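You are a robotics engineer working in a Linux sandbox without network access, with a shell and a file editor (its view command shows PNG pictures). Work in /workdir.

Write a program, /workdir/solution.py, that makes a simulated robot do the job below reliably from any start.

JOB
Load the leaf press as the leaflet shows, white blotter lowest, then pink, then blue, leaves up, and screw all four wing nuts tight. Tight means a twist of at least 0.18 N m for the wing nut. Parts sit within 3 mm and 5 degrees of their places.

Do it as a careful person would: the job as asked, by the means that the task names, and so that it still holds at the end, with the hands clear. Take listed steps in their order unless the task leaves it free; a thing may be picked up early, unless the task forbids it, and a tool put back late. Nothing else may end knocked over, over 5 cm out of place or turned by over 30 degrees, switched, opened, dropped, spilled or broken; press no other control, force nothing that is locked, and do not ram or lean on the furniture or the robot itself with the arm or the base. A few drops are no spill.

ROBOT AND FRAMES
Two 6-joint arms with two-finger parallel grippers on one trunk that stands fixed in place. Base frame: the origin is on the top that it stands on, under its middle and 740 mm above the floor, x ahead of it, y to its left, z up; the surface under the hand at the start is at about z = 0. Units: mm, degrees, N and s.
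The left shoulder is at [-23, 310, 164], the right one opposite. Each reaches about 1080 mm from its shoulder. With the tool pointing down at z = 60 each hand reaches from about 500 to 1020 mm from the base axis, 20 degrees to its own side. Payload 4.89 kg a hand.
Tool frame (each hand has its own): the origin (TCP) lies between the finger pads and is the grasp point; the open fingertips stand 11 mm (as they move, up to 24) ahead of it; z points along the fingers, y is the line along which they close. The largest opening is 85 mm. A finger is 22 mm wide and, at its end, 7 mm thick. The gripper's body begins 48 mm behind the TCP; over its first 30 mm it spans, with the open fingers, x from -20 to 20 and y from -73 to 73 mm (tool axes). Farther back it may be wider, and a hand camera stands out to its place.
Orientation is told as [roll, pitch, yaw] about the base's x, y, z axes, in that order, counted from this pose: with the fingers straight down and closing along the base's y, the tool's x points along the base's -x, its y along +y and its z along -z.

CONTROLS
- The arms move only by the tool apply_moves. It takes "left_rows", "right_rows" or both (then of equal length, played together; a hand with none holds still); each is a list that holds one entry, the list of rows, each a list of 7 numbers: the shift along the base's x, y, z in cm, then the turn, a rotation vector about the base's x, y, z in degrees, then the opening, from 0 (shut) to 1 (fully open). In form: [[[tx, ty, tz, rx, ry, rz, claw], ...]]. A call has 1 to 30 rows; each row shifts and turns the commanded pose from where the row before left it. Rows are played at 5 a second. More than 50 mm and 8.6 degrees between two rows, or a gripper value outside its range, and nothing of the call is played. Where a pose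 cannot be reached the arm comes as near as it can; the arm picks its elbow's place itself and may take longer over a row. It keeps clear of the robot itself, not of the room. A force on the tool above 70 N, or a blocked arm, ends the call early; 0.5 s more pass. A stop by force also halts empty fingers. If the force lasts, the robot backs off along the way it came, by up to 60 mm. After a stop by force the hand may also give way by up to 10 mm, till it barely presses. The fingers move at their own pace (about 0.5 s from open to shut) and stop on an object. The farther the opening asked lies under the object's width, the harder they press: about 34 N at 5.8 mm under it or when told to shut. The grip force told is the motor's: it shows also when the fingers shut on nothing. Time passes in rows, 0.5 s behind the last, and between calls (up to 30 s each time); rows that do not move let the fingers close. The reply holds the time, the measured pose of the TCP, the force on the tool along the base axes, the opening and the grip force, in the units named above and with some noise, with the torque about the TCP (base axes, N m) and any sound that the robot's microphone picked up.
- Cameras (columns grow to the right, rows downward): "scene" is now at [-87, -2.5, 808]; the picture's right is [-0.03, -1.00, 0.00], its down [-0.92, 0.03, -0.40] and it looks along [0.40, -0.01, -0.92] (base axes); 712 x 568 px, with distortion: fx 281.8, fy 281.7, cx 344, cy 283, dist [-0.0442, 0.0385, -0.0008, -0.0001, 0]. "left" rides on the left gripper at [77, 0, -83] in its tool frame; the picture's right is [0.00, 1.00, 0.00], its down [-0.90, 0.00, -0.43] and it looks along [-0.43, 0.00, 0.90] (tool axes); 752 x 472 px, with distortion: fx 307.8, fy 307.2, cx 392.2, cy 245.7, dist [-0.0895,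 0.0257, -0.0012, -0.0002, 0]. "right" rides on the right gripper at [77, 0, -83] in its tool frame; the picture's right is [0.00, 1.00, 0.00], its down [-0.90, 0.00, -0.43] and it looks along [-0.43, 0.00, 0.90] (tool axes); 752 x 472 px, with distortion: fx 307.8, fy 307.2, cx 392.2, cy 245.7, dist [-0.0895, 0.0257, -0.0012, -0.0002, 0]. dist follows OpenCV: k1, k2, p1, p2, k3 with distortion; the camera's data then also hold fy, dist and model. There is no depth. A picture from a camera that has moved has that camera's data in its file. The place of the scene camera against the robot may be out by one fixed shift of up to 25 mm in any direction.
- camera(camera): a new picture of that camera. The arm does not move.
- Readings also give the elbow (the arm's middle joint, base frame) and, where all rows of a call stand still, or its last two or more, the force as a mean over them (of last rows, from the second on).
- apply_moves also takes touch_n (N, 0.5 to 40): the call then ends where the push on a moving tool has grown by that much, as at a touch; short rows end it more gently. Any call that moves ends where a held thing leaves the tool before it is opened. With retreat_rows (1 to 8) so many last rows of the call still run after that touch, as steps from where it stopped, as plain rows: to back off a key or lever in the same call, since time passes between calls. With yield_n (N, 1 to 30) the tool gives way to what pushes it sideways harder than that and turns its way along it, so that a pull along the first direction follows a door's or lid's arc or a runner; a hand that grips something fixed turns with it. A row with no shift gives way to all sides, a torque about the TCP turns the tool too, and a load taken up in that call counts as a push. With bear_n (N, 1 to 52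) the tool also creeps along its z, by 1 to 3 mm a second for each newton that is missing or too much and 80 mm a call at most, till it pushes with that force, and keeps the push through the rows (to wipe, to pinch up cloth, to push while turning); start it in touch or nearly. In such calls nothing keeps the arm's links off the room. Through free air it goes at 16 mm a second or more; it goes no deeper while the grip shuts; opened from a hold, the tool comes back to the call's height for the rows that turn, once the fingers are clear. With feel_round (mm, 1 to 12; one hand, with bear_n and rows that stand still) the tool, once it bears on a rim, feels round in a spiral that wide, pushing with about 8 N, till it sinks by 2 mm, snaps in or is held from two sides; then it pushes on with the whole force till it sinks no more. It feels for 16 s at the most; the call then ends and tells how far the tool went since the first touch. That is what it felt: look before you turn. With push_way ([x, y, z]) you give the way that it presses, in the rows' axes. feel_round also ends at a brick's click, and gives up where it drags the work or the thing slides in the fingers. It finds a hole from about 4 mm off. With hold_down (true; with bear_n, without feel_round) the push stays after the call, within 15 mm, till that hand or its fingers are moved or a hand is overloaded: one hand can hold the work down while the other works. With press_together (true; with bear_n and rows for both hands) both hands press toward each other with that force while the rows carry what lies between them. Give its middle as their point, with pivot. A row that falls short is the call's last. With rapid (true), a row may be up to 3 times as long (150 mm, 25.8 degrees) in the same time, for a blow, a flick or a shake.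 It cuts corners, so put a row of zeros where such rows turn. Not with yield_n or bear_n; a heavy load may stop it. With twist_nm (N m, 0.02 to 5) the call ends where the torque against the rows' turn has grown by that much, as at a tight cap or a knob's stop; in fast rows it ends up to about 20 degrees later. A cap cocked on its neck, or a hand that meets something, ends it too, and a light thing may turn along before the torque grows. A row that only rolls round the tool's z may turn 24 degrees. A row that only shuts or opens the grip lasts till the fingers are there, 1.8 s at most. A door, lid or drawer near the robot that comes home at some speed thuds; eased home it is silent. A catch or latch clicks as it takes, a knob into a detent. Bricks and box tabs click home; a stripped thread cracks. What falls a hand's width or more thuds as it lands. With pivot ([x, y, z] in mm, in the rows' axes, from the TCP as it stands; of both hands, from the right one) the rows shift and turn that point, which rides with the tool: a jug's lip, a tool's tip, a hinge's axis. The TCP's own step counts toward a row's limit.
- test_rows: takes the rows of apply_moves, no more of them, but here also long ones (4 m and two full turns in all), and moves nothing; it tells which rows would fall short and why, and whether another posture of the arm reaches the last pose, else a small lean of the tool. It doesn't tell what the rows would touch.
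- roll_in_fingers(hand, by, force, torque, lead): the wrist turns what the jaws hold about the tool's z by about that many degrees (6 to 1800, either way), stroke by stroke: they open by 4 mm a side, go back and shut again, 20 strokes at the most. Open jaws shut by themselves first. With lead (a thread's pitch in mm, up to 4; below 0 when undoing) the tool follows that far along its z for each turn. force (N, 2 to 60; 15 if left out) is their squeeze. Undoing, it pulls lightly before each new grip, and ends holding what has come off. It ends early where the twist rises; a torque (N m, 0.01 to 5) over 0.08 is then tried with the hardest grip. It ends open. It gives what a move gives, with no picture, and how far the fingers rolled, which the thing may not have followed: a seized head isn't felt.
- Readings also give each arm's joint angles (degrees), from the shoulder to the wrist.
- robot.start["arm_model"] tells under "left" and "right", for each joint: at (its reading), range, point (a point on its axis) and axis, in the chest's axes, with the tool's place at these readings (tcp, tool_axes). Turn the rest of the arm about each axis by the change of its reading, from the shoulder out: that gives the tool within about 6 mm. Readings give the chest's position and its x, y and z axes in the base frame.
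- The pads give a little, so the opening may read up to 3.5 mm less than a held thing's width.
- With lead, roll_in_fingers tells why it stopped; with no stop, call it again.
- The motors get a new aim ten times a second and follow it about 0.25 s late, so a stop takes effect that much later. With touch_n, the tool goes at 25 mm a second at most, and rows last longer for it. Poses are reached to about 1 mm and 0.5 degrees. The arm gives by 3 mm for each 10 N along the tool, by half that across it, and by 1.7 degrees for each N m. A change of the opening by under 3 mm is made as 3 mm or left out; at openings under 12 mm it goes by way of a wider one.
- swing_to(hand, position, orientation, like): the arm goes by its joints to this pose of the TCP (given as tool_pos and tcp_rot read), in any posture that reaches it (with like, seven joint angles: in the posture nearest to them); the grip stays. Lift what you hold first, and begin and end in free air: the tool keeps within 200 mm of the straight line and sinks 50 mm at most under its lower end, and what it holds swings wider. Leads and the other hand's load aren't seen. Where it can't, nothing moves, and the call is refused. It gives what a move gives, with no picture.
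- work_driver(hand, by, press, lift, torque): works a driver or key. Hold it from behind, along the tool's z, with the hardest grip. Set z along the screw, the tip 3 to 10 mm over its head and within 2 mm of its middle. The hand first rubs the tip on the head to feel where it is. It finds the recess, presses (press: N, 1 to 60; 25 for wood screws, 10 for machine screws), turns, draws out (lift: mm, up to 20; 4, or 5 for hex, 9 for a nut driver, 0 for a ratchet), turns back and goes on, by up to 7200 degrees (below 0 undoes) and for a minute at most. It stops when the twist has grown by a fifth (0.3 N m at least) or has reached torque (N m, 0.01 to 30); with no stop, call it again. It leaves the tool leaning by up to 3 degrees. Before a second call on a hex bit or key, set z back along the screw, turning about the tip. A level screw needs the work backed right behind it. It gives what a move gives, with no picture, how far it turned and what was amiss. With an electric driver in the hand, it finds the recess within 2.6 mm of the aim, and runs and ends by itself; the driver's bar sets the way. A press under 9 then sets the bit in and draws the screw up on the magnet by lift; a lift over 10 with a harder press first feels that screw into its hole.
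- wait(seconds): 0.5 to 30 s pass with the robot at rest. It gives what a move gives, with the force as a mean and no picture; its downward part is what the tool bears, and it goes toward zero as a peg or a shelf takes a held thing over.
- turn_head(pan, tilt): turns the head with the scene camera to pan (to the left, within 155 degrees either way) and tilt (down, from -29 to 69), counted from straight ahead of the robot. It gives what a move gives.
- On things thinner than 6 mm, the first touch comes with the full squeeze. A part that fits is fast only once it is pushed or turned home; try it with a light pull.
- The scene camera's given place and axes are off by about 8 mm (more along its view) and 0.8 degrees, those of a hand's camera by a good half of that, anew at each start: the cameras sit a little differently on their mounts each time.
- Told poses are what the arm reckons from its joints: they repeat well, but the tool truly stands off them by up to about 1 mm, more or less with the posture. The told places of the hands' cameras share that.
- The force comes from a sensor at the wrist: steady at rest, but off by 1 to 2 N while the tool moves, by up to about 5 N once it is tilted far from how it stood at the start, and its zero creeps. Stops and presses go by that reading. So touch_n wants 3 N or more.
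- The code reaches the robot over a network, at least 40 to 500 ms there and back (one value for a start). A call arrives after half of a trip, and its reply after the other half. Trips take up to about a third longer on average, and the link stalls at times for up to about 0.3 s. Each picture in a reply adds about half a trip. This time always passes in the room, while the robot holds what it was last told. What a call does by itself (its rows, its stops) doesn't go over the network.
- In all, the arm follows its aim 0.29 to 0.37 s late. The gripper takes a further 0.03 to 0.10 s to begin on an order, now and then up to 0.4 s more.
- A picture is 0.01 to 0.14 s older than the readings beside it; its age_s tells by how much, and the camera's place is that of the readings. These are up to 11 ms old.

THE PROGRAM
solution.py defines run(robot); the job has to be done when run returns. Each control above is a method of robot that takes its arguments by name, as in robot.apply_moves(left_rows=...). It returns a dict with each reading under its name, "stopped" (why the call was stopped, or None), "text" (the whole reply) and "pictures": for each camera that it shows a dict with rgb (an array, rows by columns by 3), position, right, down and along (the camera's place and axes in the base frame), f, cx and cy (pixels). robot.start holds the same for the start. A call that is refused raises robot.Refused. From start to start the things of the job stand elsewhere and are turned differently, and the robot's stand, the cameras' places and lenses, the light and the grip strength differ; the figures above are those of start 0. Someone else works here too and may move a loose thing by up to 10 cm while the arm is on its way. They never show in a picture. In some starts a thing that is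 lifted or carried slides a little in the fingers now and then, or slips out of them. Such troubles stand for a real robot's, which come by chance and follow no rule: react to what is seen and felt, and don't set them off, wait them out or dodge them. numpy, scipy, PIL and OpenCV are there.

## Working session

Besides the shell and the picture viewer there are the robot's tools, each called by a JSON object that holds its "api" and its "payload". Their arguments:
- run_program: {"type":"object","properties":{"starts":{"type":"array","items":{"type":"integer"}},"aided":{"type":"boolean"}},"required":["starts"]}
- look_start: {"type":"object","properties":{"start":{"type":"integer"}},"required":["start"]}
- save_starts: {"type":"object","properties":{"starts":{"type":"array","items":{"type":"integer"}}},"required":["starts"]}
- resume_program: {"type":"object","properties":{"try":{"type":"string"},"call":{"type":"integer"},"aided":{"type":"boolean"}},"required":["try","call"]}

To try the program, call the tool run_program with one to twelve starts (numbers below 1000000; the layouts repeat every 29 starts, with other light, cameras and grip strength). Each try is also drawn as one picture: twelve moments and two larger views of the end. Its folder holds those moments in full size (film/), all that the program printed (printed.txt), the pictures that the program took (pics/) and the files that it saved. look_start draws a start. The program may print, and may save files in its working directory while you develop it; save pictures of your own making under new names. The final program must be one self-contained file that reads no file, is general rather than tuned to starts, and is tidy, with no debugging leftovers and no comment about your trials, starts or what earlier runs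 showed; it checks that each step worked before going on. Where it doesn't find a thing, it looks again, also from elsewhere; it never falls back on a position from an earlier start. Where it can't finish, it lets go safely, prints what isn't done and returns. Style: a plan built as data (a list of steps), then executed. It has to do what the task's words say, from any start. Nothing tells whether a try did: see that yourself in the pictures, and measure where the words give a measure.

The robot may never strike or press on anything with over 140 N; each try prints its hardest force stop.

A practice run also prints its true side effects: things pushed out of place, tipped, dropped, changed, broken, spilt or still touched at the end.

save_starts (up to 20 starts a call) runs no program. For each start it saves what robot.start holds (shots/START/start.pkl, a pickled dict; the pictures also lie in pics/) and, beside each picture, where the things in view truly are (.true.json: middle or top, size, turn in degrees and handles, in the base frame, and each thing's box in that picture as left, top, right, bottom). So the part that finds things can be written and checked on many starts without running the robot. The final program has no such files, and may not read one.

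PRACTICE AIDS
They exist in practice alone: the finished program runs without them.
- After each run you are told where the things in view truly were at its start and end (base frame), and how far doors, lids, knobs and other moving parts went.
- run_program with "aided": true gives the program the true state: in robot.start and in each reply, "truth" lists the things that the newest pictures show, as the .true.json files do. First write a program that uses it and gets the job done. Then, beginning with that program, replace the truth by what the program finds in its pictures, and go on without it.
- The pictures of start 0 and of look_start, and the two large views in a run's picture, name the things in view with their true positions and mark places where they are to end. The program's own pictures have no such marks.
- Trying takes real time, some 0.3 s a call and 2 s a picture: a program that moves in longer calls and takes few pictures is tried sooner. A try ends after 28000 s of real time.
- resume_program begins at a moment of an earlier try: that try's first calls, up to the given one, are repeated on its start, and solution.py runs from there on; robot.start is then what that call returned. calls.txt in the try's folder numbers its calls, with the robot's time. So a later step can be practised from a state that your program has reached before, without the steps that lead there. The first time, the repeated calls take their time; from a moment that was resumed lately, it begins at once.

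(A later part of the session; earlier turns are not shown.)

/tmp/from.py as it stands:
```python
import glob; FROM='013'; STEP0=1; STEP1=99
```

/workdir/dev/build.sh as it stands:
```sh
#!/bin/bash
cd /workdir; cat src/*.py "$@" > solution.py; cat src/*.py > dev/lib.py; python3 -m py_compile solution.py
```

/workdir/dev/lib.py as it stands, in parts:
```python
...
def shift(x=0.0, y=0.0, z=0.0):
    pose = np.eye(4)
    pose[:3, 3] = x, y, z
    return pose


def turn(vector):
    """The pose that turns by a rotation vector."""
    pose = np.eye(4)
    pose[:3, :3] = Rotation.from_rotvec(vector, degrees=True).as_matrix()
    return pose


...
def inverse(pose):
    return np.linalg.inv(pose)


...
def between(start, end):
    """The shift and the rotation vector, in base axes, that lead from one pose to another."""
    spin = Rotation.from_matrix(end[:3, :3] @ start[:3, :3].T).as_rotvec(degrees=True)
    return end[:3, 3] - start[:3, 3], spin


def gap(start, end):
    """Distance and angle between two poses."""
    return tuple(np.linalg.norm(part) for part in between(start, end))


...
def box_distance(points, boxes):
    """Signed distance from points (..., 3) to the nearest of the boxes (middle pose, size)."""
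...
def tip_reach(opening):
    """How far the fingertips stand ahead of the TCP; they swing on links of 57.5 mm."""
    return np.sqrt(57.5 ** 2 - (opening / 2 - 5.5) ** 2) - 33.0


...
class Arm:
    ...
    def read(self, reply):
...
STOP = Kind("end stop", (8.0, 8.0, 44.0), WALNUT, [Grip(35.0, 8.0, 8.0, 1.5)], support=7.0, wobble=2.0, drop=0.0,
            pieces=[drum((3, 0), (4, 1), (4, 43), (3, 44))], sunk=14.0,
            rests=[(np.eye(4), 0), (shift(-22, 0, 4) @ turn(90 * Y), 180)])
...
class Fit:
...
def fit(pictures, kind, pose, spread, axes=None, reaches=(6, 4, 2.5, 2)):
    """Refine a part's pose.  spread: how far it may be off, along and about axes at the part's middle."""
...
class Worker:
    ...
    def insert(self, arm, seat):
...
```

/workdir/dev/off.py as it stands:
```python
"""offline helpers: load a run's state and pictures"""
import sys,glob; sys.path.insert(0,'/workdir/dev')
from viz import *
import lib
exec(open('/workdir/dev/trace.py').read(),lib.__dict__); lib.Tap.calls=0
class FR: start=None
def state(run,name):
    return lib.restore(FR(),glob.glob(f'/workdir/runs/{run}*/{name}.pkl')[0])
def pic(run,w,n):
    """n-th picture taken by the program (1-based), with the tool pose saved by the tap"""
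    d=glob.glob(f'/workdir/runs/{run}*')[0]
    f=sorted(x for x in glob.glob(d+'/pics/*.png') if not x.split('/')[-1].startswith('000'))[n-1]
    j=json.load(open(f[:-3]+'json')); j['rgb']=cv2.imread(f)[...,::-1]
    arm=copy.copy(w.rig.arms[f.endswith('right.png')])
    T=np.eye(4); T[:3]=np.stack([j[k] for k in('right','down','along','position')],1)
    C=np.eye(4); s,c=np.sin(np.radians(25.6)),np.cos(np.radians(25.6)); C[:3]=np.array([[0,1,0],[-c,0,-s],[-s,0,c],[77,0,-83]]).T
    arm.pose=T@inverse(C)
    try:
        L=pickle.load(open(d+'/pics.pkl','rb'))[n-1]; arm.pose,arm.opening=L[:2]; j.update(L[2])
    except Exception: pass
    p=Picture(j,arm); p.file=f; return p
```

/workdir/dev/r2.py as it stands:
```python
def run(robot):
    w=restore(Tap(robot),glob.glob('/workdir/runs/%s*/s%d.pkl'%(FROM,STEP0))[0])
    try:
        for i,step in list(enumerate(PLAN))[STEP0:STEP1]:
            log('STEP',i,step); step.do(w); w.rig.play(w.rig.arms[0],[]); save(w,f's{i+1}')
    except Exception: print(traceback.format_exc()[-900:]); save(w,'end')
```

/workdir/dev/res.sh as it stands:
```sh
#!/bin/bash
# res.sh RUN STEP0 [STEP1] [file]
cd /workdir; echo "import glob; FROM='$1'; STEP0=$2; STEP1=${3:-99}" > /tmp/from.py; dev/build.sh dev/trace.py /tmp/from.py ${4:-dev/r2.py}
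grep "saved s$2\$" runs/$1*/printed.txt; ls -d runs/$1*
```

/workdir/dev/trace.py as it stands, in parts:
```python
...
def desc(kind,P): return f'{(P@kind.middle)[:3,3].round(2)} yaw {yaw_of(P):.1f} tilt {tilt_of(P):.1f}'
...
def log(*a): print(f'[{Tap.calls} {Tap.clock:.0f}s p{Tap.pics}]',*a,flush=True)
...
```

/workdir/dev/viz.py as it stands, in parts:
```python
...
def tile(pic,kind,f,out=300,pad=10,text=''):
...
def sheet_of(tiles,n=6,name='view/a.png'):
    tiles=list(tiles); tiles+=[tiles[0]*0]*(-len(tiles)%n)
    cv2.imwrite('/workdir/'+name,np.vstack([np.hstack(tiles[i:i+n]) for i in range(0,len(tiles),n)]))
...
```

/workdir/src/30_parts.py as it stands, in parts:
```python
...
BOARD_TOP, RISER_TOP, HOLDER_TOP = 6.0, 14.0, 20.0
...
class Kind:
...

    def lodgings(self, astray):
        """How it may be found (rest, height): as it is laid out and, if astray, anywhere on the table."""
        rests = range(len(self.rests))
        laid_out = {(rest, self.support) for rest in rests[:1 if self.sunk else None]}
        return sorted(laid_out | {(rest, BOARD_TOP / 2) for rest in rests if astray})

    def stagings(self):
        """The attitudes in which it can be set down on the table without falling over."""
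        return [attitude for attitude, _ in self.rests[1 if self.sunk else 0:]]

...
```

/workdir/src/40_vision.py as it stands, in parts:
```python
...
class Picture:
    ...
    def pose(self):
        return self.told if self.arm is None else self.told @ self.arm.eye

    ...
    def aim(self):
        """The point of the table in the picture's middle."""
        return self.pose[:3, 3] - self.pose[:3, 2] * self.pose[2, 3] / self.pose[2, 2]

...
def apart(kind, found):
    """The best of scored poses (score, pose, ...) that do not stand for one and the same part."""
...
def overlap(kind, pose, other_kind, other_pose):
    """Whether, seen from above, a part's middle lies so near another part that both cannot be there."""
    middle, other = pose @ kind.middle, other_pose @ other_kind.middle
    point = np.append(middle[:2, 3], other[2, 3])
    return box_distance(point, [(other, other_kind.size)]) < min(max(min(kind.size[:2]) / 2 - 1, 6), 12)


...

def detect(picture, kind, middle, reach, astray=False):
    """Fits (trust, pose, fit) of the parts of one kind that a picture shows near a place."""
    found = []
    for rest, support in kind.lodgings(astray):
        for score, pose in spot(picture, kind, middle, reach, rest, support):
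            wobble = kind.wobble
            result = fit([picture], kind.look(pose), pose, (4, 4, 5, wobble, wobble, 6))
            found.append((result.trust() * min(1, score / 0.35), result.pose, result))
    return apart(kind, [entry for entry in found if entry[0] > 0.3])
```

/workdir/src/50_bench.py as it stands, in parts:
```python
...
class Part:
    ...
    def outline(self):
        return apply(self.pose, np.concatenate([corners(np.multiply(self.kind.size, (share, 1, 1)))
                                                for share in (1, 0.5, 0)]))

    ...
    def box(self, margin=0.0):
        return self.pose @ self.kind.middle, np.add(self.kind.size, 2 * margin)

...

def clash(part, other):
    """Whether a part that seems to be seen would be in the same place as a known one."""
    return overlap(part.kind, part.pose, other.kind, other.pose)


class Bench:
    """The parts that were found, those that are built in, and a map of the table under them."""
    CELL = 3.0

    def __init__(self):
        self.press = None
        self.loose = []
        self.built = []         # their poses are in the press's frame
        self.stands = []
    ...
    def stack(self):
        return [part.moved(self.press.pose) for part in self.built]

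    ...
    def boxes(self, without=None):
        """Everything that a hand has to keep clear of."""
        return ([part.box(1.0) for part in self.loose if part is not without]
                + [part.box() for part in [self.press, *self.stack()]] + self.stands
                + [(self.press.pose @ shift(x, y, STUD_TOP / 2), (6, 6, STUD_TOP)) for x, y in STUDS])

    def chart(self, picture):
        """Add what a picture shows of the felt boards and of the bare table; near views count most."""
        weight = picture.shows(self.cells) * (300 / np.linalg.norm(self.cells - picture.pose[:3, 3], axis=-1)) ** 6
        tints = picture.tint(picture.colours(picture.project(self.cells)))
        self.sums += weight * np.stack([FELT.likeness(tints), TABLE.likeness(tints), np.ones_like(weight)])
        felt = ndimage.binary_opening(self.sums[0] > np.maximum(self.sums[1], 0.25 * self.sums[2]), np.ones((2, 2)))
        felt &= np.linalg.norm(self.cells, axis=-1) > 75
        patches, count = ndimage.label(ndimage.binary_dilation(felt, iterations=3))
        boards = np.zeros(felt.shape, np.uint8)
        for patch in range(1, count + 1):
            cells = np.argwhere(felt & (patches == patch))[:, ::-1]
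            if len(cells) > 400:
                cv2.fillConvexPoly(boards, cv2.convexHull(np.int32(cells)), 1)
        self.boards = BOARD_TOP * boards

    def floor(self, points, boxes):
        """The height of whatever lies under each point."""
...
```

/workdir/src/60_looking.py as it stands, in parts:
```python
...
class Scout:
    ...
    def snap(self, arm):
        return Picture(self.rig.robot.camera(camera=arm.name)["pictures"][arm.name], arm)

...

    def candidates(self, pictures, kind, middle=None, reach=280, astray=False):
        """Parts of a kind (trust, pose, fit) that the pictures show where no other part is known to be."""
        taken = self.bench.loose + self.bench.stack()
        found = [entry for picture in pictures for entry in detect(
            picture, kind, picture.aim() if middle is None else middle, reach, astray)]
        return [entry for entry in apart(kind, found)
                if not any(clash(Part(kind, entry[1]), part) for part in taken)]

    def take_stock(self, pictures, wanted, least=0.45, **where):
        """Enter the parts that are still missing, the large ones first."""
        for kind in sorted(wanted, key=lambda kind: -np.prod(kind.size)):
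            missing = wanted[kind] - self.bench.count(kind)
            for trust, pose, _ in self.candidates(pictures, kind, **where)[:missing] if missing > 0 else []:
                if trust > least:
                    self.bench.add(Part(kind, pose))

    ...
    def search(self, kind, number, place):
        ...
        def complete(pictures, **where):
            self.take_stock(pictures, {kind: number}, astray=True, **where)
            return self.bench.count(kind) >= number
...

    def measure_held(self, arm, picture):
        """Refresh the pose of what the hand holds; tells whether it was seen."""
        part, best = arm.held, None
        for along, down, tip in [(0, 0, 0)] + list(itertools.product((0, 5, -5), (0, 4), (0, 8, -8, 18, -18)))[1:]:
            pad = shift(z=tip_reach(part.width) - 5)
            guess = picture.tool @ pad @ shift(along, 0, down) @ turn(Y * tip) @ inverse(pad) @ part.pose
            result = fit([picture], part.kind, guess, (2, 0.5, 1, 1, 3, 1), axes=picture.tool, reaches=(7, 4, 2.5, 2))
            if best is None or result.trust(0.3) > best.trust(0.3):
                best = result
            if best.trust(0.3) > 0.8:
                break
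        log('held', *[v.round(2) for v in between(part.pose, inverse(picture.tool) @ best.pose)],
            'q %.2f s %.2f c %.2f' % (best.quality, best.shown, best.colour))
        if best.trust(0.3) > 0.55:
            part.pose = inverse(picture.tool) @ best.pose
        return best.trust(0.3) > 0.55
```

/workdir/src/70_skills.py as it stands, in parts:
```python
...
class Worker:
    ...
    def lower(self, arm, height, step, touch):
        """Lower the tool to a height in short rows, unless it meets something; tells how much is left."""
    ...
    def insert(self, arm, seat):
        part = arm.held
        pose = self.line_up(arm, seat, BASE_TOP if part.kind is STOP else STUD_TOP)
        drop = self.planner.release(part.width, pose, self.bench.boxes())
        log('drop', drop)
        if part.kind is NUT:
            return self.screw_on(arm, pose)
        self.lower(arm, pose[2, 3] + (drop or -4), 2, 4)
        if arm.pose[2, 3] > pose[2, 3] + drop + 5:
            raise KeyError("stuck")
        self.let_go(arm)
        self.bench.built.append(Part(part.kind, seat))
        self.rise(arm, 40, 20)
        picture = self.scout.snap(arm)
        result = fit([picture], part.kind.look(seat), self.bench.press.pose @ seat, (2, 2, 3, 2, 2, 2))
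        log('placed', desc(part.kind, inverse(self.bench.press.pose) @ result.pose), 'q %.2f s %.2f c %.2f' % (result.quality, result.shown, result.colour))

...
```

{"api": "resume_program", "payload": {"try": "013_start0", "call": 58}}

```text
start 0: the program ran to its end; ended at 200 s after 16 calls; force stops 0; side effects: press stop1 is still touched; picture: runs/019_start0/film.png
truly, at the start (base frame, mm): leaf press base middle [257.0, -84.0, 34.0], turned 55.0 degrees; end stop middle [259.0, 133.0, 29.0], turned -94.0 degrees; ivy blotter middle [422.0, 144.0, 16.0], turned -4.0 degrees; drying card middle [425.0, -458.0, 16.0], turned 0.0 degrees; fern blotter middle [434.0, 319.0, 16.0], turned -4.0 degrees; drying card middle [425.0, -282.0, 16.0], turned 0.0 degrees; willow blotter middle [428.0, 232.0, 16.0], turned -4.0 degrees; drying card middle [425.0, -370.0, 16.0], turned 0.0 degrees; pressing plate middle [289.0, 284.0, 19.0], turned -94.0 degrees; clamp batten middle [294.0, -280.0, 12.0], turned -112.0 degrees; clamp batten middle [90.0, -274.0, 6.0], turned 136.0 degrees; wide washer middle [226.0, 351.0, 15.0], turned -94.0 degrees; wide washer middle [223.0, 301.0, 15.0], turned -94.0 degrees; wide washer middle [219.0, 252.0, 15.0], turned -94.0 degrees; wide washer middle [215.0, 202.0, 15.0], turned -94.0 degrees; wing nut middle [314.0, -425.0, 13.0], turned -143.0 degrees
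truly, at the end (base frame, mm): leaf press base middle [257.0, -84.0, 34.0], turned 55.0 degrees; end stop middle [304.0, 154.0, 29.0], turned -94.0 degrees; end stop middle [309.0, -15.0, 36.0], turned -12.0 degrees; ivy blotter middle [422.0, 144.0, 16.0], turned -4.0 degrees; drying card middle [425.0, -458.0, 16.0], turned 0.0 degrees; fern blotter middle [434.0, 319.0, 16.0], turned -4.0 degrees; drying card middle [425.0, -282.0, 16.0], turned 0.0 degrees; willow blotter middle [428.0, 232.0, 16.0], turned -4.0 degrees; drying card middle [425.0, -370.0, 16.0], turned 0.0 degrees; pressing plate middle [289.0, 284.0, 19.0], turned -94.0 degrees; clamp batten middle [294.0, -280.0, 12.0], turned -112.0 degrees; clamp batten middle [90.0, -274.0, 6.0], turned 136.0 degrees; wide washer middle [226.0, 351.0, 15.0], turned -94.0 degrees; wide washer middle [223.0, 301.0, 15.0], turned -94.0 degrees; wide washer middle [219.0, 252.0, 15.0], turned -94.0 degrees; wide washer middle [215.0, 202.0, 15.0], turned -94.0 degrees
[58 0s p0] STEP 1 place the end stop at (86.0, 0.0)
[58 0s p0] move [257.16 133.53  27.28] yaw 0.7 tilt 1.4 left 0 False True
[60 174s p1] seen 1 [259.01 133.6   26.87] yaw 1.0 tilt 0.1 q 1.00 s 1.00 c 0.94
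[62 176s p2] seen 2 [258.33 133.47  28.41] yaw 1.8 tilt 0.4 q 0.86 s 1.00 c 0.92
[65 181s p2] lower left [ 0.3  -0.3   0.01] [-0.5 -0.6  1. ] False
[66 182s p2] gripped 7.9 28.1 [-0.5 -0.8  0.8] [ 0.56 -0.46  0.21]
[70 193s p3] press [256.15 -84.51   6.52] yaw 54.6 tilt 0.0 q 0.97 s 0.76 c 0.97
[70 193s p3] held [-10.55  -0.1   -1.84] [  0.27 -16.66   0.03] q 0.58 s 0.32 c 0.63
[72 196s p4] held [ 6.12 -0.73  1.37] [ 0.59 11.97  0.15] q 0.78 s 0.36 c 0.89
[72 196s p4] press [256.14 -84.44   6.52] yaw 54.6 tilt 0.1 q 0.93 s 0.76 c 0.96
[73 198s p4] lined [0.04 0.05 0.52] [-0.22 -0.1  -0.22]
[73 198s p4] drop 0.0
[74 200s p4] stopped: stopped in row 5 (left hand): the force on the tool changed by as much as was asked; the commanded pose now lies on the row's line, as far along as th 7.9 28.3
[74 200s p4] lower left [-0.2  -0.1  15.92] [0.2 0.1 1.2] True
Traceback (most recent call last):
  File "solution.py", line 1761, in run
    log('STEP',i,step); step.do(w); w.rig.play(w.rig.arms[0],[]); save(w,f's{i+1}')
                        ~~~~~~~^^^
  File "solution.py", line 1691, in do
    worker.place(self)
    ~~~~~~~~~~~~^^^^^^
  File "solution.py", line 1657, in place
    return self.insert(move.hold.arm, move.target)
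           ~~~~~~~~~~~^^^^^^^^^^^^^^^^^^^^^^^^^^^^
  File "solution.py", line 1630, in insert
    raise KeyError("stuck")
KeyError: 'stuck'

[74 200s p4] saved end
```

```bash
cd /workdir && cat runs/019*/printed.txt | cut -c1-220 | head -70
```

```text
[58 0s p0] STEP 1 place the end stop at (86.0, 0.0)
[58 0s p0] move [257.16 133.53  27.28] yaw 0.7 tilt 1.4 left 0 False True
[60 174s p1] seen 1 [259.01 133.6   26.87] yaw 1.0 tilt 0.1 q 1.00 s 1.00 c 0.94
[62 176s p2] seen 2 [258.33 133.47  28.41] yaw 1.8 tilt 0.4 q 0.86 s 1.00 c 0.92
[65 181s p2] lower left [ 0.3  -0.3   0.01] [-0.5 -0.6  1. ] False
[66 182s p2] gripped 7.9 28.1 [-0.5 -0.8  0.8] [ 0.56 -0.46  0.21]
[70 193s p3] press [256.15 -84.51   6.52] yaw 54.6 tilt 0.0 q 0.97 s 0.76 c 0.97
[70 193s p3] held [-10.55  -0.1   -1.84] [  0.27 -16.66   0.03] q 0.58 s 0.32 c 0.63
[72 196s p4] held [ 6.12 -0.73  1.37] [ 0.59 11.97  0.15] q 0.78 s 0.36 c 0.89
[72 196s p4] press [256.14 -84.44   6.52] yaw 54.6 tilt 0.1 q 0.93 s 0.76 c 0.96
[73 198s p4] lined [0.04 0.05 0.52] [-0.22 -0.1  -0.22]
[73 198s p4] drop 0.0
[74 200s p4] stopped: stopped in row 5 (left hand): the force on the tool changed by as much as was asked; the commanded pose now lies on the row's line, as far along as th 7.9 28.3
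[74 200s p4] lower left [-0.2  -0.1  15.92] [0.2 0.1 1.2] True
Traceback (most recent call last):
  File "solution.py", line 1761, in run
    log('STEP',i,step); step.do(w); w.rig.play(w.rig.arms[0],[]); save(w,f's{i+1}')
                        ~~~~~~~^^^
  File "solution.py", line 1691, in do
    worker.place(self)
    ~~~~~~~~~~~~^^^^^^
  File "solution.py", line 1657, in place
    return self.insert(move.hold.arm, move.target)
           ~~~~~~~~~~~^^^^^^^^^^^^^^^^^^^^^^^^^^^^
  File "solution.py", line 1630, in insert
    raise KeyError("stuck")
KeyError: 'stuck'

[74 200s p4] saved end
```

```bash
cd /workdir && cat > /tmp/a.py <<'E'
import sys; sys.path.insert(0,'/workdir/dev')
from off import *
w=state('019','end'); T=[]
for n in (3,4):
    p=pic('019',w,n)
    g=p.tool@inverse(shift(z=35)@turn(Y*180)@shift(z=-(tip_reach(8)-8)))
    f=fit([p],STOP,g,(2,.5,1,1,3,1),axes=p.tool,reaches=(7,4,2.5,2)); print(between(inverse(p.tool)@g,inverse(p.tool)@f.pose))
    T.append(tile(p,STOP,Fit(g,0,0,0,[]),500,30)); T.append(tile(p,STOP,f,500,30))
sheet_of(T,2)
E
python3 /tmp/a.py
```

```text
(array([-1.51, -0.05, -0.03]), array([-0.03, -0.79,  0.  ]))
(array([-1.82, -0.15, -0.22]), array([-0.1 , -0.33, -0.01]))
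```

View /workdir/view/a.png

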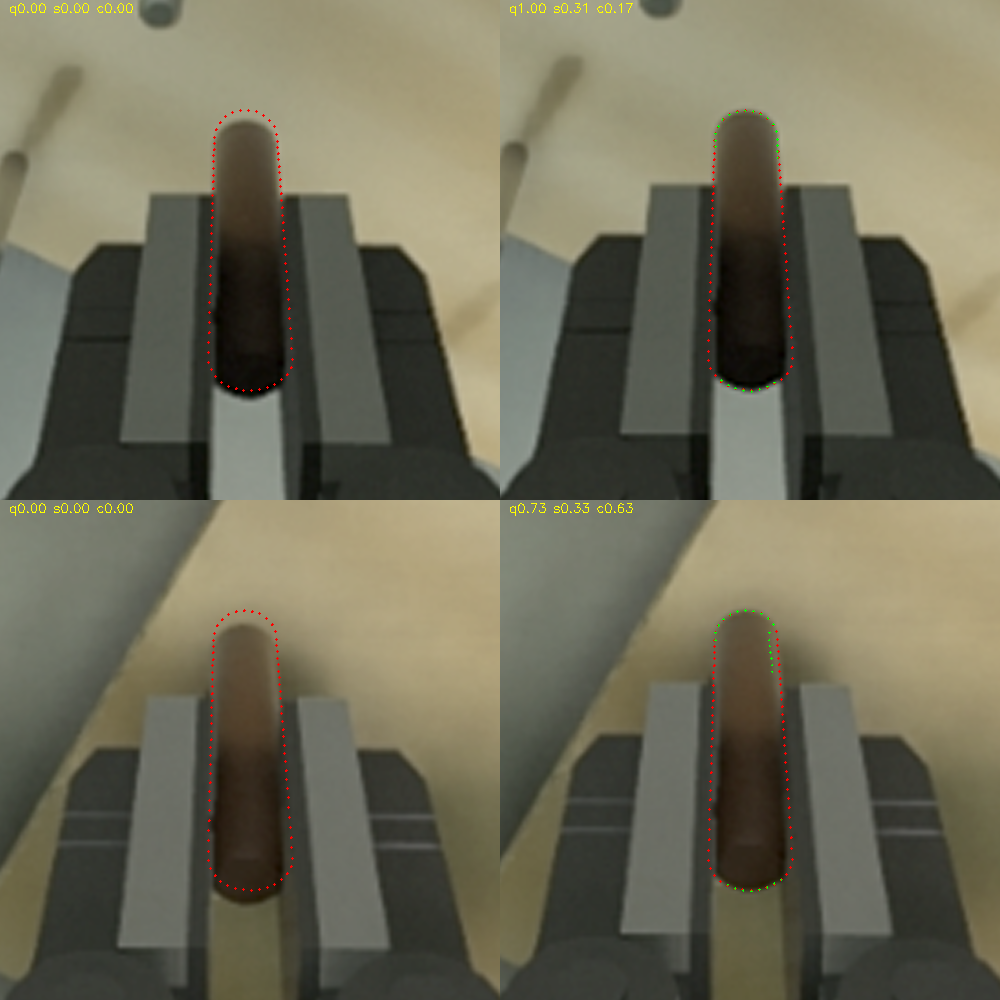

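```bash
cd /workdir && python3 - <<'E'
p='/workdir/src/60_looking.py'; s=open(p).read()
old=s[s.index("    def measure_held"):]
new='''    def measure_held(self, arm, picture):
        """Refresh the pose of what the hand holds, which may have slid; tells whether it was seen."""
        part, best, most = arm.held, None, 0.0
        pad = shift(z=tip_reach(part.width) - 5)
        for along, down, tip in itertools.product((0, 5, -5), (0, 4), (0, 8, -8, 18, -18)):
            guess = picture.tool @ pad @ shift(along, 0, down) @ turn(Y * tip) @ inverse(pad) @ part.pose
            result = fit([picture], part.kind, guess, (2, 0.5, 1, 1, 3, 1), axes=picture.tool, reaches=(7, 4, 2.5, 2))
            score = result.quality * min(1, result.shown / 0.25) - 0.006 * gap(picture.tool @ part.pose, result.pose)[1]
            if score > most:
                best, most = result, score
            if most > 0.7:
                break
        if best: log('held', *[v.round(2) for v in between(part.pose @ part.kind.middle, inverse(picture.tool) @ best.pose @ part.kind.middle)],
            'q %.2f s %.2f c %.2f' % (best.quality, best.shown, best.colour), (along, down, tip))
        if most > 0.5:
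            part.pose = inverse(picture.tool) @ best.pose
        return most > 0.5
'''
s=s.replace(old,new)
open(p,'w').write(s)
E
dev/res.sh 013 1
```

```text
[58 170s p20] saved s1
runs/013_start0
```

{"api": "resume_program", "payload": {"try": "013_start0", "call": 58}}

```text
start 0: the program ran to its end; ended at 263 s after 54 calls; force stops 0; side effects: press stop0 is still touched; picture: runs/020_start0/film.png
truly, at the start (base frame, mm): leaf press base middle [257.0, -84.0, 34.0], turned 55.0 degrees; end stop middle [259.0, 133.0, 29.0], turned -94.0 degrees; ivy blotter middle [422.0, 144.0, 16.0], turned -4.0 degrees; drying card middle [425.0, -458.0, 16.0], turned 0.0 degrees; fern blotter middle [434.0, 319.0, 16.0], turned -4.0 degrees; drying card middle [425.0, -282.0, 16.0], turned 0.0 degrees; willow blotter middle [428.0, 232.0, 16.0], turned -4.0 degrees; drying card middle [425.0, -370.0, 16.0], turned 0.0 degrees; pressing plate middle [289.0, 284.0, 19.0], turned -94.0 degrees; clamp batten middle [294.0, -280.0, 12.0], turned -112.0 degrees; clamp batten middle [90.0, -274.0, 6.0], turned 136.0 degrees; wide washer middle [226.0, 351.0, 15.0], turned -94.0 degrees; wide washer middle [223.0, 301.0, 15.0], turned -94.0 degrees; wide washer middle [219.0, 252.0, 15.0], turned -94.0 degrees; wide washer middle [215.0, 202.0, 15.0], turned -94.0 degrees; wing nut middle [314.0, -425.0, 13.0], turned -143.0 degrees
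truly, at the end (base frame, mm): leaf press base middle [257.0, -85.0, 34.0], turned 54.0 degrees; end stop middle [307.0, -14.0, 35.0], turned -11.0 degrees; end stop middle [282.0, -3.0, 18.0], turned 67.0 degrees; ivy blotter middle [422.0, 144.0, 16.0], turned -4.0 degrees; drying card middle [425.0, -458.0, 16.0], turned 0.0 degrees; fern blotter middle [434.0, 319.0, 16.0], turned -4.0 degrees; drying card middle [425.0, -282.0, 16.0], turned 0.0 degrees; willow blotter middle [428.0, 232.0, 16.0], turned -4.0 degrees; drying card middle [425.0, -370.0, 16.0], turned 0.0 degrees; pressing plate middle [289.0, 284.0, 19.0], turned -94.0 degrees; clamp batten middle [294.0, -280.0, 12.0], turned -112.0 degrees; clamp batten middle [90.0, -274.0, 6.0], turned 136.0 degrees; wide washer middle [226.0, 351.0, 15.0], turned -94.0 degrees; wide washer middle [223.0, 301.0, 15.0], turned -94.0 degrees; wide washer middle [219.0, 252.0, 15.0], turned -94.0 degrees; wide washer middle [215.0, 202.0, 15.0], turned -94.0 degrees
t 0 False True
[81 214s p7] seen 1 [294.44  -8.8   22.38] yaw 0.7 tilt 3.9 q 0.74 s 1.00 c 0.38
[81 214s p7] place the end stop at (86.0, 0.0): the end stop is not where it was
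[83 216s p8] move [268.59   2.73  27.98] yaw -0.5 tilt 0.5 left 0 False True
[85 220s p9] seen 1 [269.97   1.83  26.91] yaw -0.9 tilt 0.1 q 0.50 s 1.00 c 0.83
[85 220s p9] place the end stop at (86.0, 0.0): the end stop is not where it was
[87 222s p10] move [295.11  -8.31  24.18] yaw 0.4 tilt 0.5 left 0 False True
[89 225s p11] seen 1 [294.48  -8.95  22.45] yaw 0.5 tilt 3.9 q 0.71 s 1.00 c 0.36
[89 225s p11] place the end stop at (86.0, 0.0): the end stop is not where it was
[91 227s p12] move [267.67   2.81  24.38] yaw -0.3 tilt 0.2 left 0 False True
[93 230s p13] seen 1 [267.65   1.05  23.57] yaw -0.5 tilt 0.2 q 0.30 s 1.00 c 0.46
[93 230s p13] place the end stop at (86.0, 0.0): the end stop is not where it was
[95 232s p14] move [302.48 155.34  25.68] yaw 0.7 tilt 0.7 left 0 False True
[97 236s p15] seen 1 [304.97 154.49  26.87] yaw 0.8 tilt 0.3 q 0.97 s 1.00 c 0.96
[99 238s p16] seen 2 [304.12 154.31  27.86] yaw 1.1 tilt 1.3 q 0.74 s 1.00 c 0.93
[103 244s p16] lower left [ 0.4  -0.3   0.07] [-0.9 -0.8  1.2] False
[104 245s p16] gripped 7.9 29.0 [-0.8 -1.   0.9] [ 0.74 -0.6   0.07]
[108 258s p17] press [256.31 -84.27   6.79] yaw 54.6 tilt 0.0 q 0.98 s 0.76 c 0.97
[108 258s p17] held [-1.46 -0.28 -0.07] [-0.01 -0.36  0.01] q 1.00 s 0.33 c 0.17 (0, 0, 0)
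[110 260s p18] held [-0.29 -0.14  0.06] [0.04 0.4  0.01] q 0.73 s 0.37 c 0.18 (0, 0, 0)
[110 260s p18] press [256.19 -84.24   6.78] yaw 54.6 tilt 0.0 q 0.95 s 0.76 c 0.90
[111 261s p18] lined [-0.28  0.39 -0.02] [-0.18 -0.14 -0.02]
[111 261s p18] drop 0.0
[112 263s p18] stopped: stopped in row 7 (left hand): the force on the tool changed by as much as was asked; the commanded pose now lies on the row's line, as far along as th 7.9 29.6
[112 263s p18] lower left [-0.2   0.2  13.48] [-0.8  0.3  1.3] True
Traceback (most recent call last):
  File "solution.py", line 1762, in run
    log('STEP',i,step); step.do(w); w.rig.play(w.rig.arms[0],[]); save(w,f's{i+1}')
                        ~~~~~~~^^^
  File "solution.py", line 1692, in do
    worker.place(self)
    ~~~~~~~~~~~~^^^^^^
  File "solution.py", line 1658, in place
    return self.insert(move.hold.arm, move.target)
           ~~~~~~~~~~~^^^^^^^^^^^^^^^^^^^^^^^^^^^^
  File "solution.py", line 1631, in insert
    raise KeyError("stuck")
KeyError: 'stuck'

[112 263s p18] saved end
```

```bash
cd /workdir && cat runs/020*/printed.txt | cut -c1-150 | head -90
```

```text
[58 0s p0] STEP 1 place the end stop at (86.0, 0.0)
[58 0s p0] move [257.16 133.53  27.28] yaw 0.7 tilt 1.4 left 0 False True
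[60 174s p1] seen 1 [258.88 133.62  26.92] yaw 1.1 tilt 0.1 q 1.00 s 1.00 c 0.94
[62 176s p2] seen 2 [258.39 133.52  28.26] yaw 1.2 tilt 0.5 q 0.91 s 1.00 c 0.92
[66 182s p2] lower left [ 0.3  -0.3  -0.04] [-0.5 -0.3  0.9] False
[67 183s p2] gripped 7.9 28.7 [-0.5 -0.4  0.6] [-0.22 -0.32  0.16]
[71 194s p3] press [256.04 -84.17   6.92] yaw 54.6 tilt 0.0 q 0.97 s 0.76 c 0.98
[71 194s p3] held [-1.06 -0.29  0.06] [-0.12 -0.38  0.  ] q 1.00 s 0.35 c 0.26 (0, 0, 0)
[72 196s p3] stopped: stopped in row 7 (left hand): the held thing left the tool; the commanded pose is now the measured one 3.3 0.1
[72 196s p3] place the end stop at (86.0, 0.0): the end stop slipped out of the left hand
[74 198s p4] move [268.33   2.22  23.85] yaw 0.0 tilt 0.1 left 0 False True
[77 208s p5] seen 1 [266.82   1.38  22.48] yaw -0.3 tilt 0.4 q 0.32 s 1.00 c 0.54
[77 208s p5] place the end stop at (86.0, 0.0): the end stop is not where it was
[79 210s p6] move [294.89  -8.33  24.  ] yaw 0.4 tilt 0.4 left 0 False True
[81 214s p7] seen 1 [294.44  -8.8   22.38] yaw 0.7 tilt 3.9 q 0.74 s 1.00 c 0.38
[81 214s p7] place the end stop at (86.0, 0.0): the end stop is not where it was
[83 216s p8] move [268.59   2.73  27.98] yaw -0.5 tilt 0.5 left 0 False True
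[85 220s p9] seen 1 [269.97   1.83  26.91] yaw -0.9 tilt 0.1 q 0.50 s 1.00 c 0.83
[85 220s p9] place the end stop at (86.0, 0.0): the end stop is not where it was
[87 222s p10] move [295.11  -8.31  24.18] yaw 0.4 tilt 0.5 left 0 False True
[89 225s p11] seen 1 [294.48  -8.95  22.45] yaw 0.5 tilt 3.9 q 0.71 s 1.00 c 0.36
[89 225s p11] place the end stop at (86.0, 0.0): the end stop is not where it was
[91 227s p12] move [267.67   2.81  24.38] yaw -0.3 tilt 0.2 left 0 False True
[93 230s p13] seen 1 [267.65   1.05  23.57] yaw -0.5 tilt 0.2 q 0.30 s 1.00 c 0.46
[93 230s p13] place the end stop at (86.0, 0.0): the end stop is not where it was
[95 232s p14] move [302.48 155.34  25.68] yaw 0.7 tilt 0.7 left 0 False True
[97 236s p15] seen 1 [304.97 154.49  26.87] yaw 0.8 tilt 0.3 q 0.97 s 1.00 c 0.96
[99 238s p16] seen 2 [304.12 154.31  27.86] yaw 1.1 tilt 1.3 q 0.74 s 1.00 c 0.93
[103 244s p16] lower left [ 0.4  -0.3   0.07] [-0.9 -0.8  1.2] False
[104 245s p16] gripped 7.9 29.0 [-0.8 -1.   0.9] [ 0.74 -0.6   0.07]
[108 258s p17] press [256.31 -84.27   6.79] yaw 54.6 tilt 0.0 q 0.98 s 0.76 c 0.97
[108 258s p17] held [-1.46 -0.28 -0.07] [-0.01 -0.36  0.01] q 1.00 s 0.33 c 0.17 (0, 0, 0)
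[110 260s p18] held [-0.29 -0.14  0.06] [0.04 0.4  0.01] q 0.73 s 0.37 c 0.18 (0, 0, 0)
[110 260s p18] press [256.19 -84.24   6.78] yaw 54.6 tilt 0.0 q 0.95 s 0.76 c 0.90
[111 261s p18] lined [-0.28  0.39 -0.02] [-0.18 -0.14 -0.02]
[111 261s p18] drop 0.0
[112 263s p18] stopped: stopped in row 7 (left hand): the force on the tool changed by as much as was asked; the commanded pose now lies on the row's 
[112 263s p18] lower left [-0.2   0.2  13.48] [-0.8  0.3  1.3] True
Traceback (most recent call last):
  File "solution.py", line 1762, in run
    log('STEP',i,step); step.do(w); w.rig.play(w.rig.arms[0],[]); save(w,f's{i+1}')
                        ~~~~~~~^^^
  File "solution.py", line 1692, in do
    worker.place(self)
    ~~~~~~~~~~~~^^^^^^
  File "solution.py", line 1658, in place
    return self.insert(move.hold.arm, move.target)
           ~~~~~~~~~~~^^^^^^^^^^^^^^^^^^^^^^^^^^^^
  File "solution.py", line 1631, in insert
    raise KeyError("stuck")
KeyError: 'stuck'

[112 263s p18] saved end
```

```bash
cd /workdir
python3 - <<'E'
p='/workdir/src/30_parts.py'; s=open(p).read()
old=s[s.index("    def lodgings"):s.index("    def stagings")]
new='''    def lodgings(self, levels):
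        """How it may be found (rest, height): as it is laid out, or in any rest on one of the levels."""
        rests = range(len(self.rests))
        laid_out = {(rest, self.support) for rest in rests[:1 if self.sunk else None]}
        return sorted(laid_out | set(itertools.product(rests, levels)))

'''
s=s.replace(old,new)
open(p,'w').write(s)
p='/workdir/src/40_vision.py'; s=open(p).read()
s=s.replace("reach, astray=False):","reach, levels=()):").replace("kind.lodgings(astray)","kind.lodgings(levels)")
s=s.replace("    return apart(kind, [entry for entry in found if entry[0] > 0.3])","    return sorted((entry for entry in found if entry[0] > 0.3), key=lambda entry: -entry[0])")
open(p,'w').write(s)
p='/workdir/src/50_bench.py'; s=open(p).read()
old=s[s.index("def clash"):s.index("class Bench")]
s=s.replace(old,'')
s=s.replace('''    def chart(self''','''    def levels(self, place, reach):
        """The heights on which something dropped near a place may have come to lie."""
        levels = [BOARD_TOP / 2]
        for middle, size in self.boxes():
            top = middle[2, 3] + size[2] / 2
            if min(size[:2]) > 20 and box_distance(place, [(middle, size)]) < reach and top > min(levels) + 6:
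                levels += [top] if all(abs(top - level) > 6 for level in levels) else []
        return levels

    def admits(self, part, strayed):
        """Whether a part that seems to be seen can be there; only one that has strayed may lie on others."""
        others = self.loose + self.stack() + ([] if self.press is None else [self.press])
        for other in others:
            if overlap(part.kind, part.pose, other.kind, other.pose):
                on_top = part.middle()[2] > other.middle()[2] + other.kind.size[2] / 2
                if not strayed or not on_top or other.kind.colour is part.kind.colour and other.kind.size[0] < 50:
                    return False
        if not strayed:
            return True
        points = part.outline()
        lowest = points[:, 2].min()
        return -8 < lowest - self.floor(points, [box for box in self.boxes() if box[0][2, 3] < lowest + 3]).max() < 11

    def chart(self''')
open(p,'w').write(s)
p='/workdir/src/60_looking.py'; s=open(p).read()
old=s[s.index("    def candidates"):s.index("    def take_stock")]
new='''    def candidates(self, pictures, kind, middle=None, reach=280, strayed=False):
        """Parts of a kind (trust, pose, fit) that the pictures show and that are not yet known."""
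        found = []
        for picture in pictures:
            place = picture.aim() if middle is None else middle
            found += detect(picture, kind, place, reach, self.bench.levels(place, reach) if strayed else ())
        return apart(kind, [entry for entry in found if self.bench.admits(Part(kind, entry[1]), strayed)])

'''
s=s.replace(old,new).replace("astray=True","strayed=True")
s=s.replace("                if trust > least:\n","                log('candidate', kind.name, round(trust, 2), desc(kind, pose)) if where or trust < .8 else 0\n                if trust > least:\n")
open(p,'w').write(s)
p='/workdir/src/70_skills.py'; s=open(p).read()
s=s.replace("        self.lower(arm, pose[2, 3] + (drop or -4), 2, 4)\n","        self.lower(arm, pose[2, 3] + (drop or -4), 2, 4 if part.kind.size[0] > 100 else 9)\n        self.scout.measure_held(arm, self.scout.snap(arm))\n")
open(p,'w').write(s)
E
dev/build.sh dev/trace.py dev/r1.py
```

```text
(no output)
```

{"api": "run_program", "payload": {"starts": [2,3]}}

```text
start 2: the program ran to its end; ended at 70 s after 32 calls; force stops 0; side effects: none; picture: runs/021_start2/film.png
truly, at the start (base frame, mm): leaf press base middle [327.0, -71.0, 34.0], turned -55.0 degrees; end stop middle [308.0, 151.0, 29.0], turned -90.0 degrees; end stop middle [264.0, 127.0, 29.0], turned -90.0 degrees; ivy blotter middle [426.0, 149.0, 16.0], turned 0.0 degrees; drying card middle [427.0, -439.0, 16.0], turned -1.0 degrees; fern blotter middle [425.0, 325.0, 16.0], turned 0.0 degrees; drying card middle [428.0, -263.0, 16.0], turned -1.0 degrees; willow blotter middle [426.0, 237.0, 16.0], turned 0.0 degrees; drying card middle [427.0, -351.0, 16.0], turned -1.0 degrees; pressing plate middle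 [283.0, 279.0, 19.0], turned -90.0 degrees; clamp batten middle [294.0, -466.0, 12.0], turned -91.0 degrees; wide washer middle [215.0, 341.0, 15.0], turned -90.0 degrees; wide washer middle [215.0, 291.0, 15.0], turned -90.0 degrees; wide washer middle [216.0, 241.0, 15.0], turned -90.0 degrees; wide washer middle [216.0, 191.0, 15.0], turned -90.0 degrees; wing nut middle [303.0, -255.0, 13.0], turned 133.0 degrees
truly, at the end (base frame, mm): leaf press base middle [327.0, -71.0, 34.0], turned -55.0 degrees; end stop middle [308.0, 151.0, 29.0], turned -90.0 degrees; end stop middle [264.0, 127.0, 29.0], turned -90.0 degrees; ivy blotter middle [426.0, 149.0, 16.0], turned 0.0 degrees; drying card middle [427.0, -439.0, 16.0], turned -1.0 degrees; fern blotter middle [425.0, 325.0, 16.0], turned 0.0 degrees; drying card middle [428.0, -263.0, 16.0], turned -1.0 degrees; willow blotter middle [426.0, 237.0, 16.0], turned 0.0 degrees; drying card middle [427.0, -351.0, 16.0], turned -1.0 degrees; pressing plate middle [283.0, 279.0, 19.0], turned -90.0 degrees; clamp batten middle [186.0, -344.0, 6.0], turned 88.0 degrees; wide washer middle [215.0, 341.0, 15.0], turned -90.0 degrees; wide washer middle [215.0, 291.0, 15.0], turned -90.0 degrees; wide washer middle [216.0, 241.0, 15.0], turned -90.0 degrees; wide washer middle [216.0, 191.0, 15.0], turned -90.0 degrees; wing nut middle [303.0, -255.0, 13.0], turned 133.0 degrees
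[0 0s p0] STEP 0 find the press and its parts
Traceback (most recent call last):
  File "solution.py", line 1781, in run
    log('STEP',i,step); step.do(w); w.rig.play(w.rig.arms[0],[]); save(w,f's{i+1}')
                        ~~~~~~~^^^
  File "solution.py", line 1724, in do
    self.skill(worker)
    ~~~~~~~~~~^^^^^^^^
  File "solution.py", line 1523, in survey
    sightings = scout.sight_press(arm)
  File "solution.py", line 1425, in sight_press
    raise Trouble(f"the {arm.name} camera did not see enough of the press base")
<run_path>.Trouble: the right camera did not see enough of the press base
Traceback (most recent call last):
  File "solution.py", line 1781, in run
    log('STEP',i,step); step.do(w); w.rig.play(w.rig.arms[0],[]); save(w,f's{i+1}')
                        ~~~~~~~^^^
  File "solution.py", line 1724, in do
    self.skill(worker)
    ~~~~~~~~~~^^^^^^^^
  File "solution.py", line 1523, in survey
    sightings = scout.sight_press(arm)
  File "solution.py", line 1425, in sight_press
    raise Trouble(f"the {arm.name} camera did not see enough of the press base")
<run_path>.Trouble: the right camera did not see enough of the press base

[32 70s p15] saved end

start 3: the program ran to its end; ended at 65 s after 24 calls; force stops 0; side effects: none; picture: runs/021_start3/film.png
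truly, at the start (base frame, mm): leaf press base middle [346.0, 243.0, 34.0], turned 87.0 degrees; end stop middle [293.0, 476.0, 29.0], turned -86.0 degrees; end stop middle [251.0, 449.0, 29.0], turned -86.0 degrees; ivy blotter middle [411.0, 482.0, 16.0], turned 4.0 degrees; drying card middle [435.0, -154.0, 16.0], turned 0.0 degrees; fern blotter middle [400.0, 658.0, 16.0], turned 4.0 degrees; drying card middle [434.0, 22.0, 16.0], turned 0.0 degrees; willow blotter middle [405.0, 570.0, 16.0], turned 4.0 degrees; drying card middle [434.0, -66.0, 16.0], turned 0.0 degrees; pressing plate middle [261.0, 602.0, 19.0], turned -86.0 degrees; clamp batten middle [268.0, 12.0, 12.0], turned 175.0 degrees; clamp batten middle [124.0, -56.0, 6.0], turned -83.0 degrees; wide washer middle [189.0, 660.0, 15.0], turned -86.0 degrees; wide washer middle [192.0, 611.0, 15.0], turned -86.0 degrees; wide washer middle [196.0, 561.0, 15.0], turned -86.0 degrees; wide washer middle [199.0, 511.0, 15.0], turned -86.0 degrees
truly, at the end (base frame, mm): leaf press base middle [346.0, 243.0, 34.0], turned 87.0 degrees; end stop middle [293.0, 476.0, 29.0], turned -86.0 degrees; end stop middle [251.0, 449.0, 29.0], turned -86.0 degrees; ivy blotter middle [411.0, 482.0, 16.0], turned 4.0 degrees; drying card middle [435.0, -154.0, 16.0], turned 0.0 degrees; fern blotter middle [400.0, 658.0, 16.0], turned 4.0 degrees; drying card middle [434.0, 22.0, 16.0], turned 0.0 degrees; willow blotter middle [405.0, 570.0, 16.0], turned 4.0 degrees; drying card middle [434.0, -66.0, 16.0], turned 0.0 degrees; pressing plate middle [261.0, 602.0, 19.0], turned -86.0 degrees; clamp batten middle [268.0, 12.0, 12.0], turned 175.0 degrees; clamp batten middle [124.0, -56.0, 6.0], turned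 -83.0 degrees; wide washer middle [189.0, 660.0, 15.0], turned -86.0 degrees; wide washer middle [192.0, 611.0, 15.0], turned -86.0 degrees; wide washer middle [196.0, 561.0, 15.0], turned -86.0 degrees; wide washer middle [199.0, 511.0, 15.0], turned -86.0 degrees
 p10] stopped: stopped in row 25 (right hand): the arm was blocked; the commanded pose is now the measured one 85.2 0.0
Traceback (most recent call last):
  File "solution.py", line 1781, in run
    log('STEP',i,step); step.do(w); w.rig.play(w.rig.arms[0],[]); save(w,f's{i+1}')
                        ~~~~~~~^^^
  File "solution.py", line 1724, in do
    self.skill(worker)
    ~~~~~~~~~~^^^^^^^^
  File "solution.py", line 1523, in survey
    sightings = scout.sight_press(arm)
  File "solution.py", line 1418, in sight_press
    for picture in self.views(arm, self.bench.press.middle(), 215, 5):
                   ~~~~~~~~~~^^^^^^^^^^^^^^^^^^^^^^^^^^^^^^^^^^^^^^^^
  File "solution.py", line 1327, in views
    self.rig.travel(arm, pose, FULL_OPENING)
    ~~~~~~~~~~~~~~~^^^^^^^^^^^^^^^^^^^^^^^^^
  File "solution.py", line 443, in travel
    self.cross(arm, pose, opening, rest)
    ~~~~~~~~~~^^^^^^^^^^^^^^^^^^^^^^^^^^
  File "solution.py", line 454, in cross
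    self.follow(arm, poses[1:-1], opening, rest)
    ~~~~~~~~~~~^^^^^^^^^^^^^^^^^^^^^^^^^^^^^^^^^
  File "solution.py", line 376, in follow
    raise Trouble(f"the {arm.name} hand was {stopped}")
<run_path>.Trouble: the right hand was stopped in row 25 (right hand): the arm was blocked; the commanded pose is now the measured one
Traceback (most recent call last):
  File "solution.py", line 1781, in run
    log('STEP',i,step); step.do(w); w.rig.play(w.rig.arms[0],[]); save(w,f's{i+1}')
                        ~~~~~~~^^^
  File "solution.py", line 1724, in do
    self.skill(worker)
    ~~~~~~~~~~^^^^^^^^
  File "solution.py", line 1523, in survey
    sightings = scout.sight_press(arm)
  File "solution.py", line 1418, in sight_press
    for picture in self.views(arm, self.bench.press.middle(), 215, 5):
                   ~~~~~~~~~~^^^^^^^^^^^^^^^^^^^^^^^^^^^^^^^^^^^^^^^^
  File "solution.py", line 1327, in views
    self.rig.travel(arm, pose, FULL_OPENING)
    ~~~~~~~~~~~~~~~^^^^^^^^^^^^^^^^^^^^^^^^^
  File "solution.py", line 443, in travel
    self.cross(arm, pose, opening, rest)
    ~~~~~~~~~~^^^^^^^^^^^^^^^^^^^^^^^^^^
  File "solution.py", line 454, in cross
    self.follow(arm, poses[1:-1], opening, rest)
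    ~~~~~~~~~~~^^^^^^^^^^^^^^^^^^^^^^^^^^^^^^^^^
  File "solution.py", line 376, in follow
    raise Trouble(f"the {arm.name} hand was {stopped}")
<run_path>.Trouble: the right hand was stopped in row 25 (right hand): the arm was blocked; the commanded pose is now the measured one

[24 65s p10] saved end
```

```bash
cd /workdir && ls runs | tail -3; cat runs/021_start2/printed.txt | cut -c1-130 | head -120
```

```text
020_start0
021_start2
021_start3
[0 0s p0] STEP 0 find the press and its parts
Traceback (most recent call last):
  File "solution.py", line 1781, in run
    log('STEP',i,step); step.do(w); w.rig.play(w.rig.arms[0],[]); save(w,f's{i+1}')
                        ~~~~~~~^^^
  File "solution.py", line 1724, in do
    self.skill(worker)
    ~~~~~~~~~~^^^^^^^^
  File "solution.py", line 1523, in survey
    sightings = scout.sight_press(arm)
  File "solution.py", line 1425, in sight_press
    raise Trouble(f"the {arm.name} camera did not see enough of the press base")
<run_path>.Trouble: the right camera did not see enough of the press base
Traceback (most recent call last):
  File "solution.py", line 1781, in run
    log('STEP',i,step); step.do(w); w.rig.play(w.rig.arms[0],[]); save(w,f's{i+1}')
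                        ~~~~~~~^^^
  File "solution.py", line 1724, in do
    self.skill(worker)
    ~~~~~~~~~~^^^^^^^^
  File "solution.py", line 1523, in survey
    sightings = scout.sight_press(arm)
  File "solution.py", line 1425, in sight_press
    raise Trouble(f"the {arm.name} camera did not see enough of the press base")
<run_path>.Trouble: the right camera did not see enough of the press base

[32 70s p15] saved end
```

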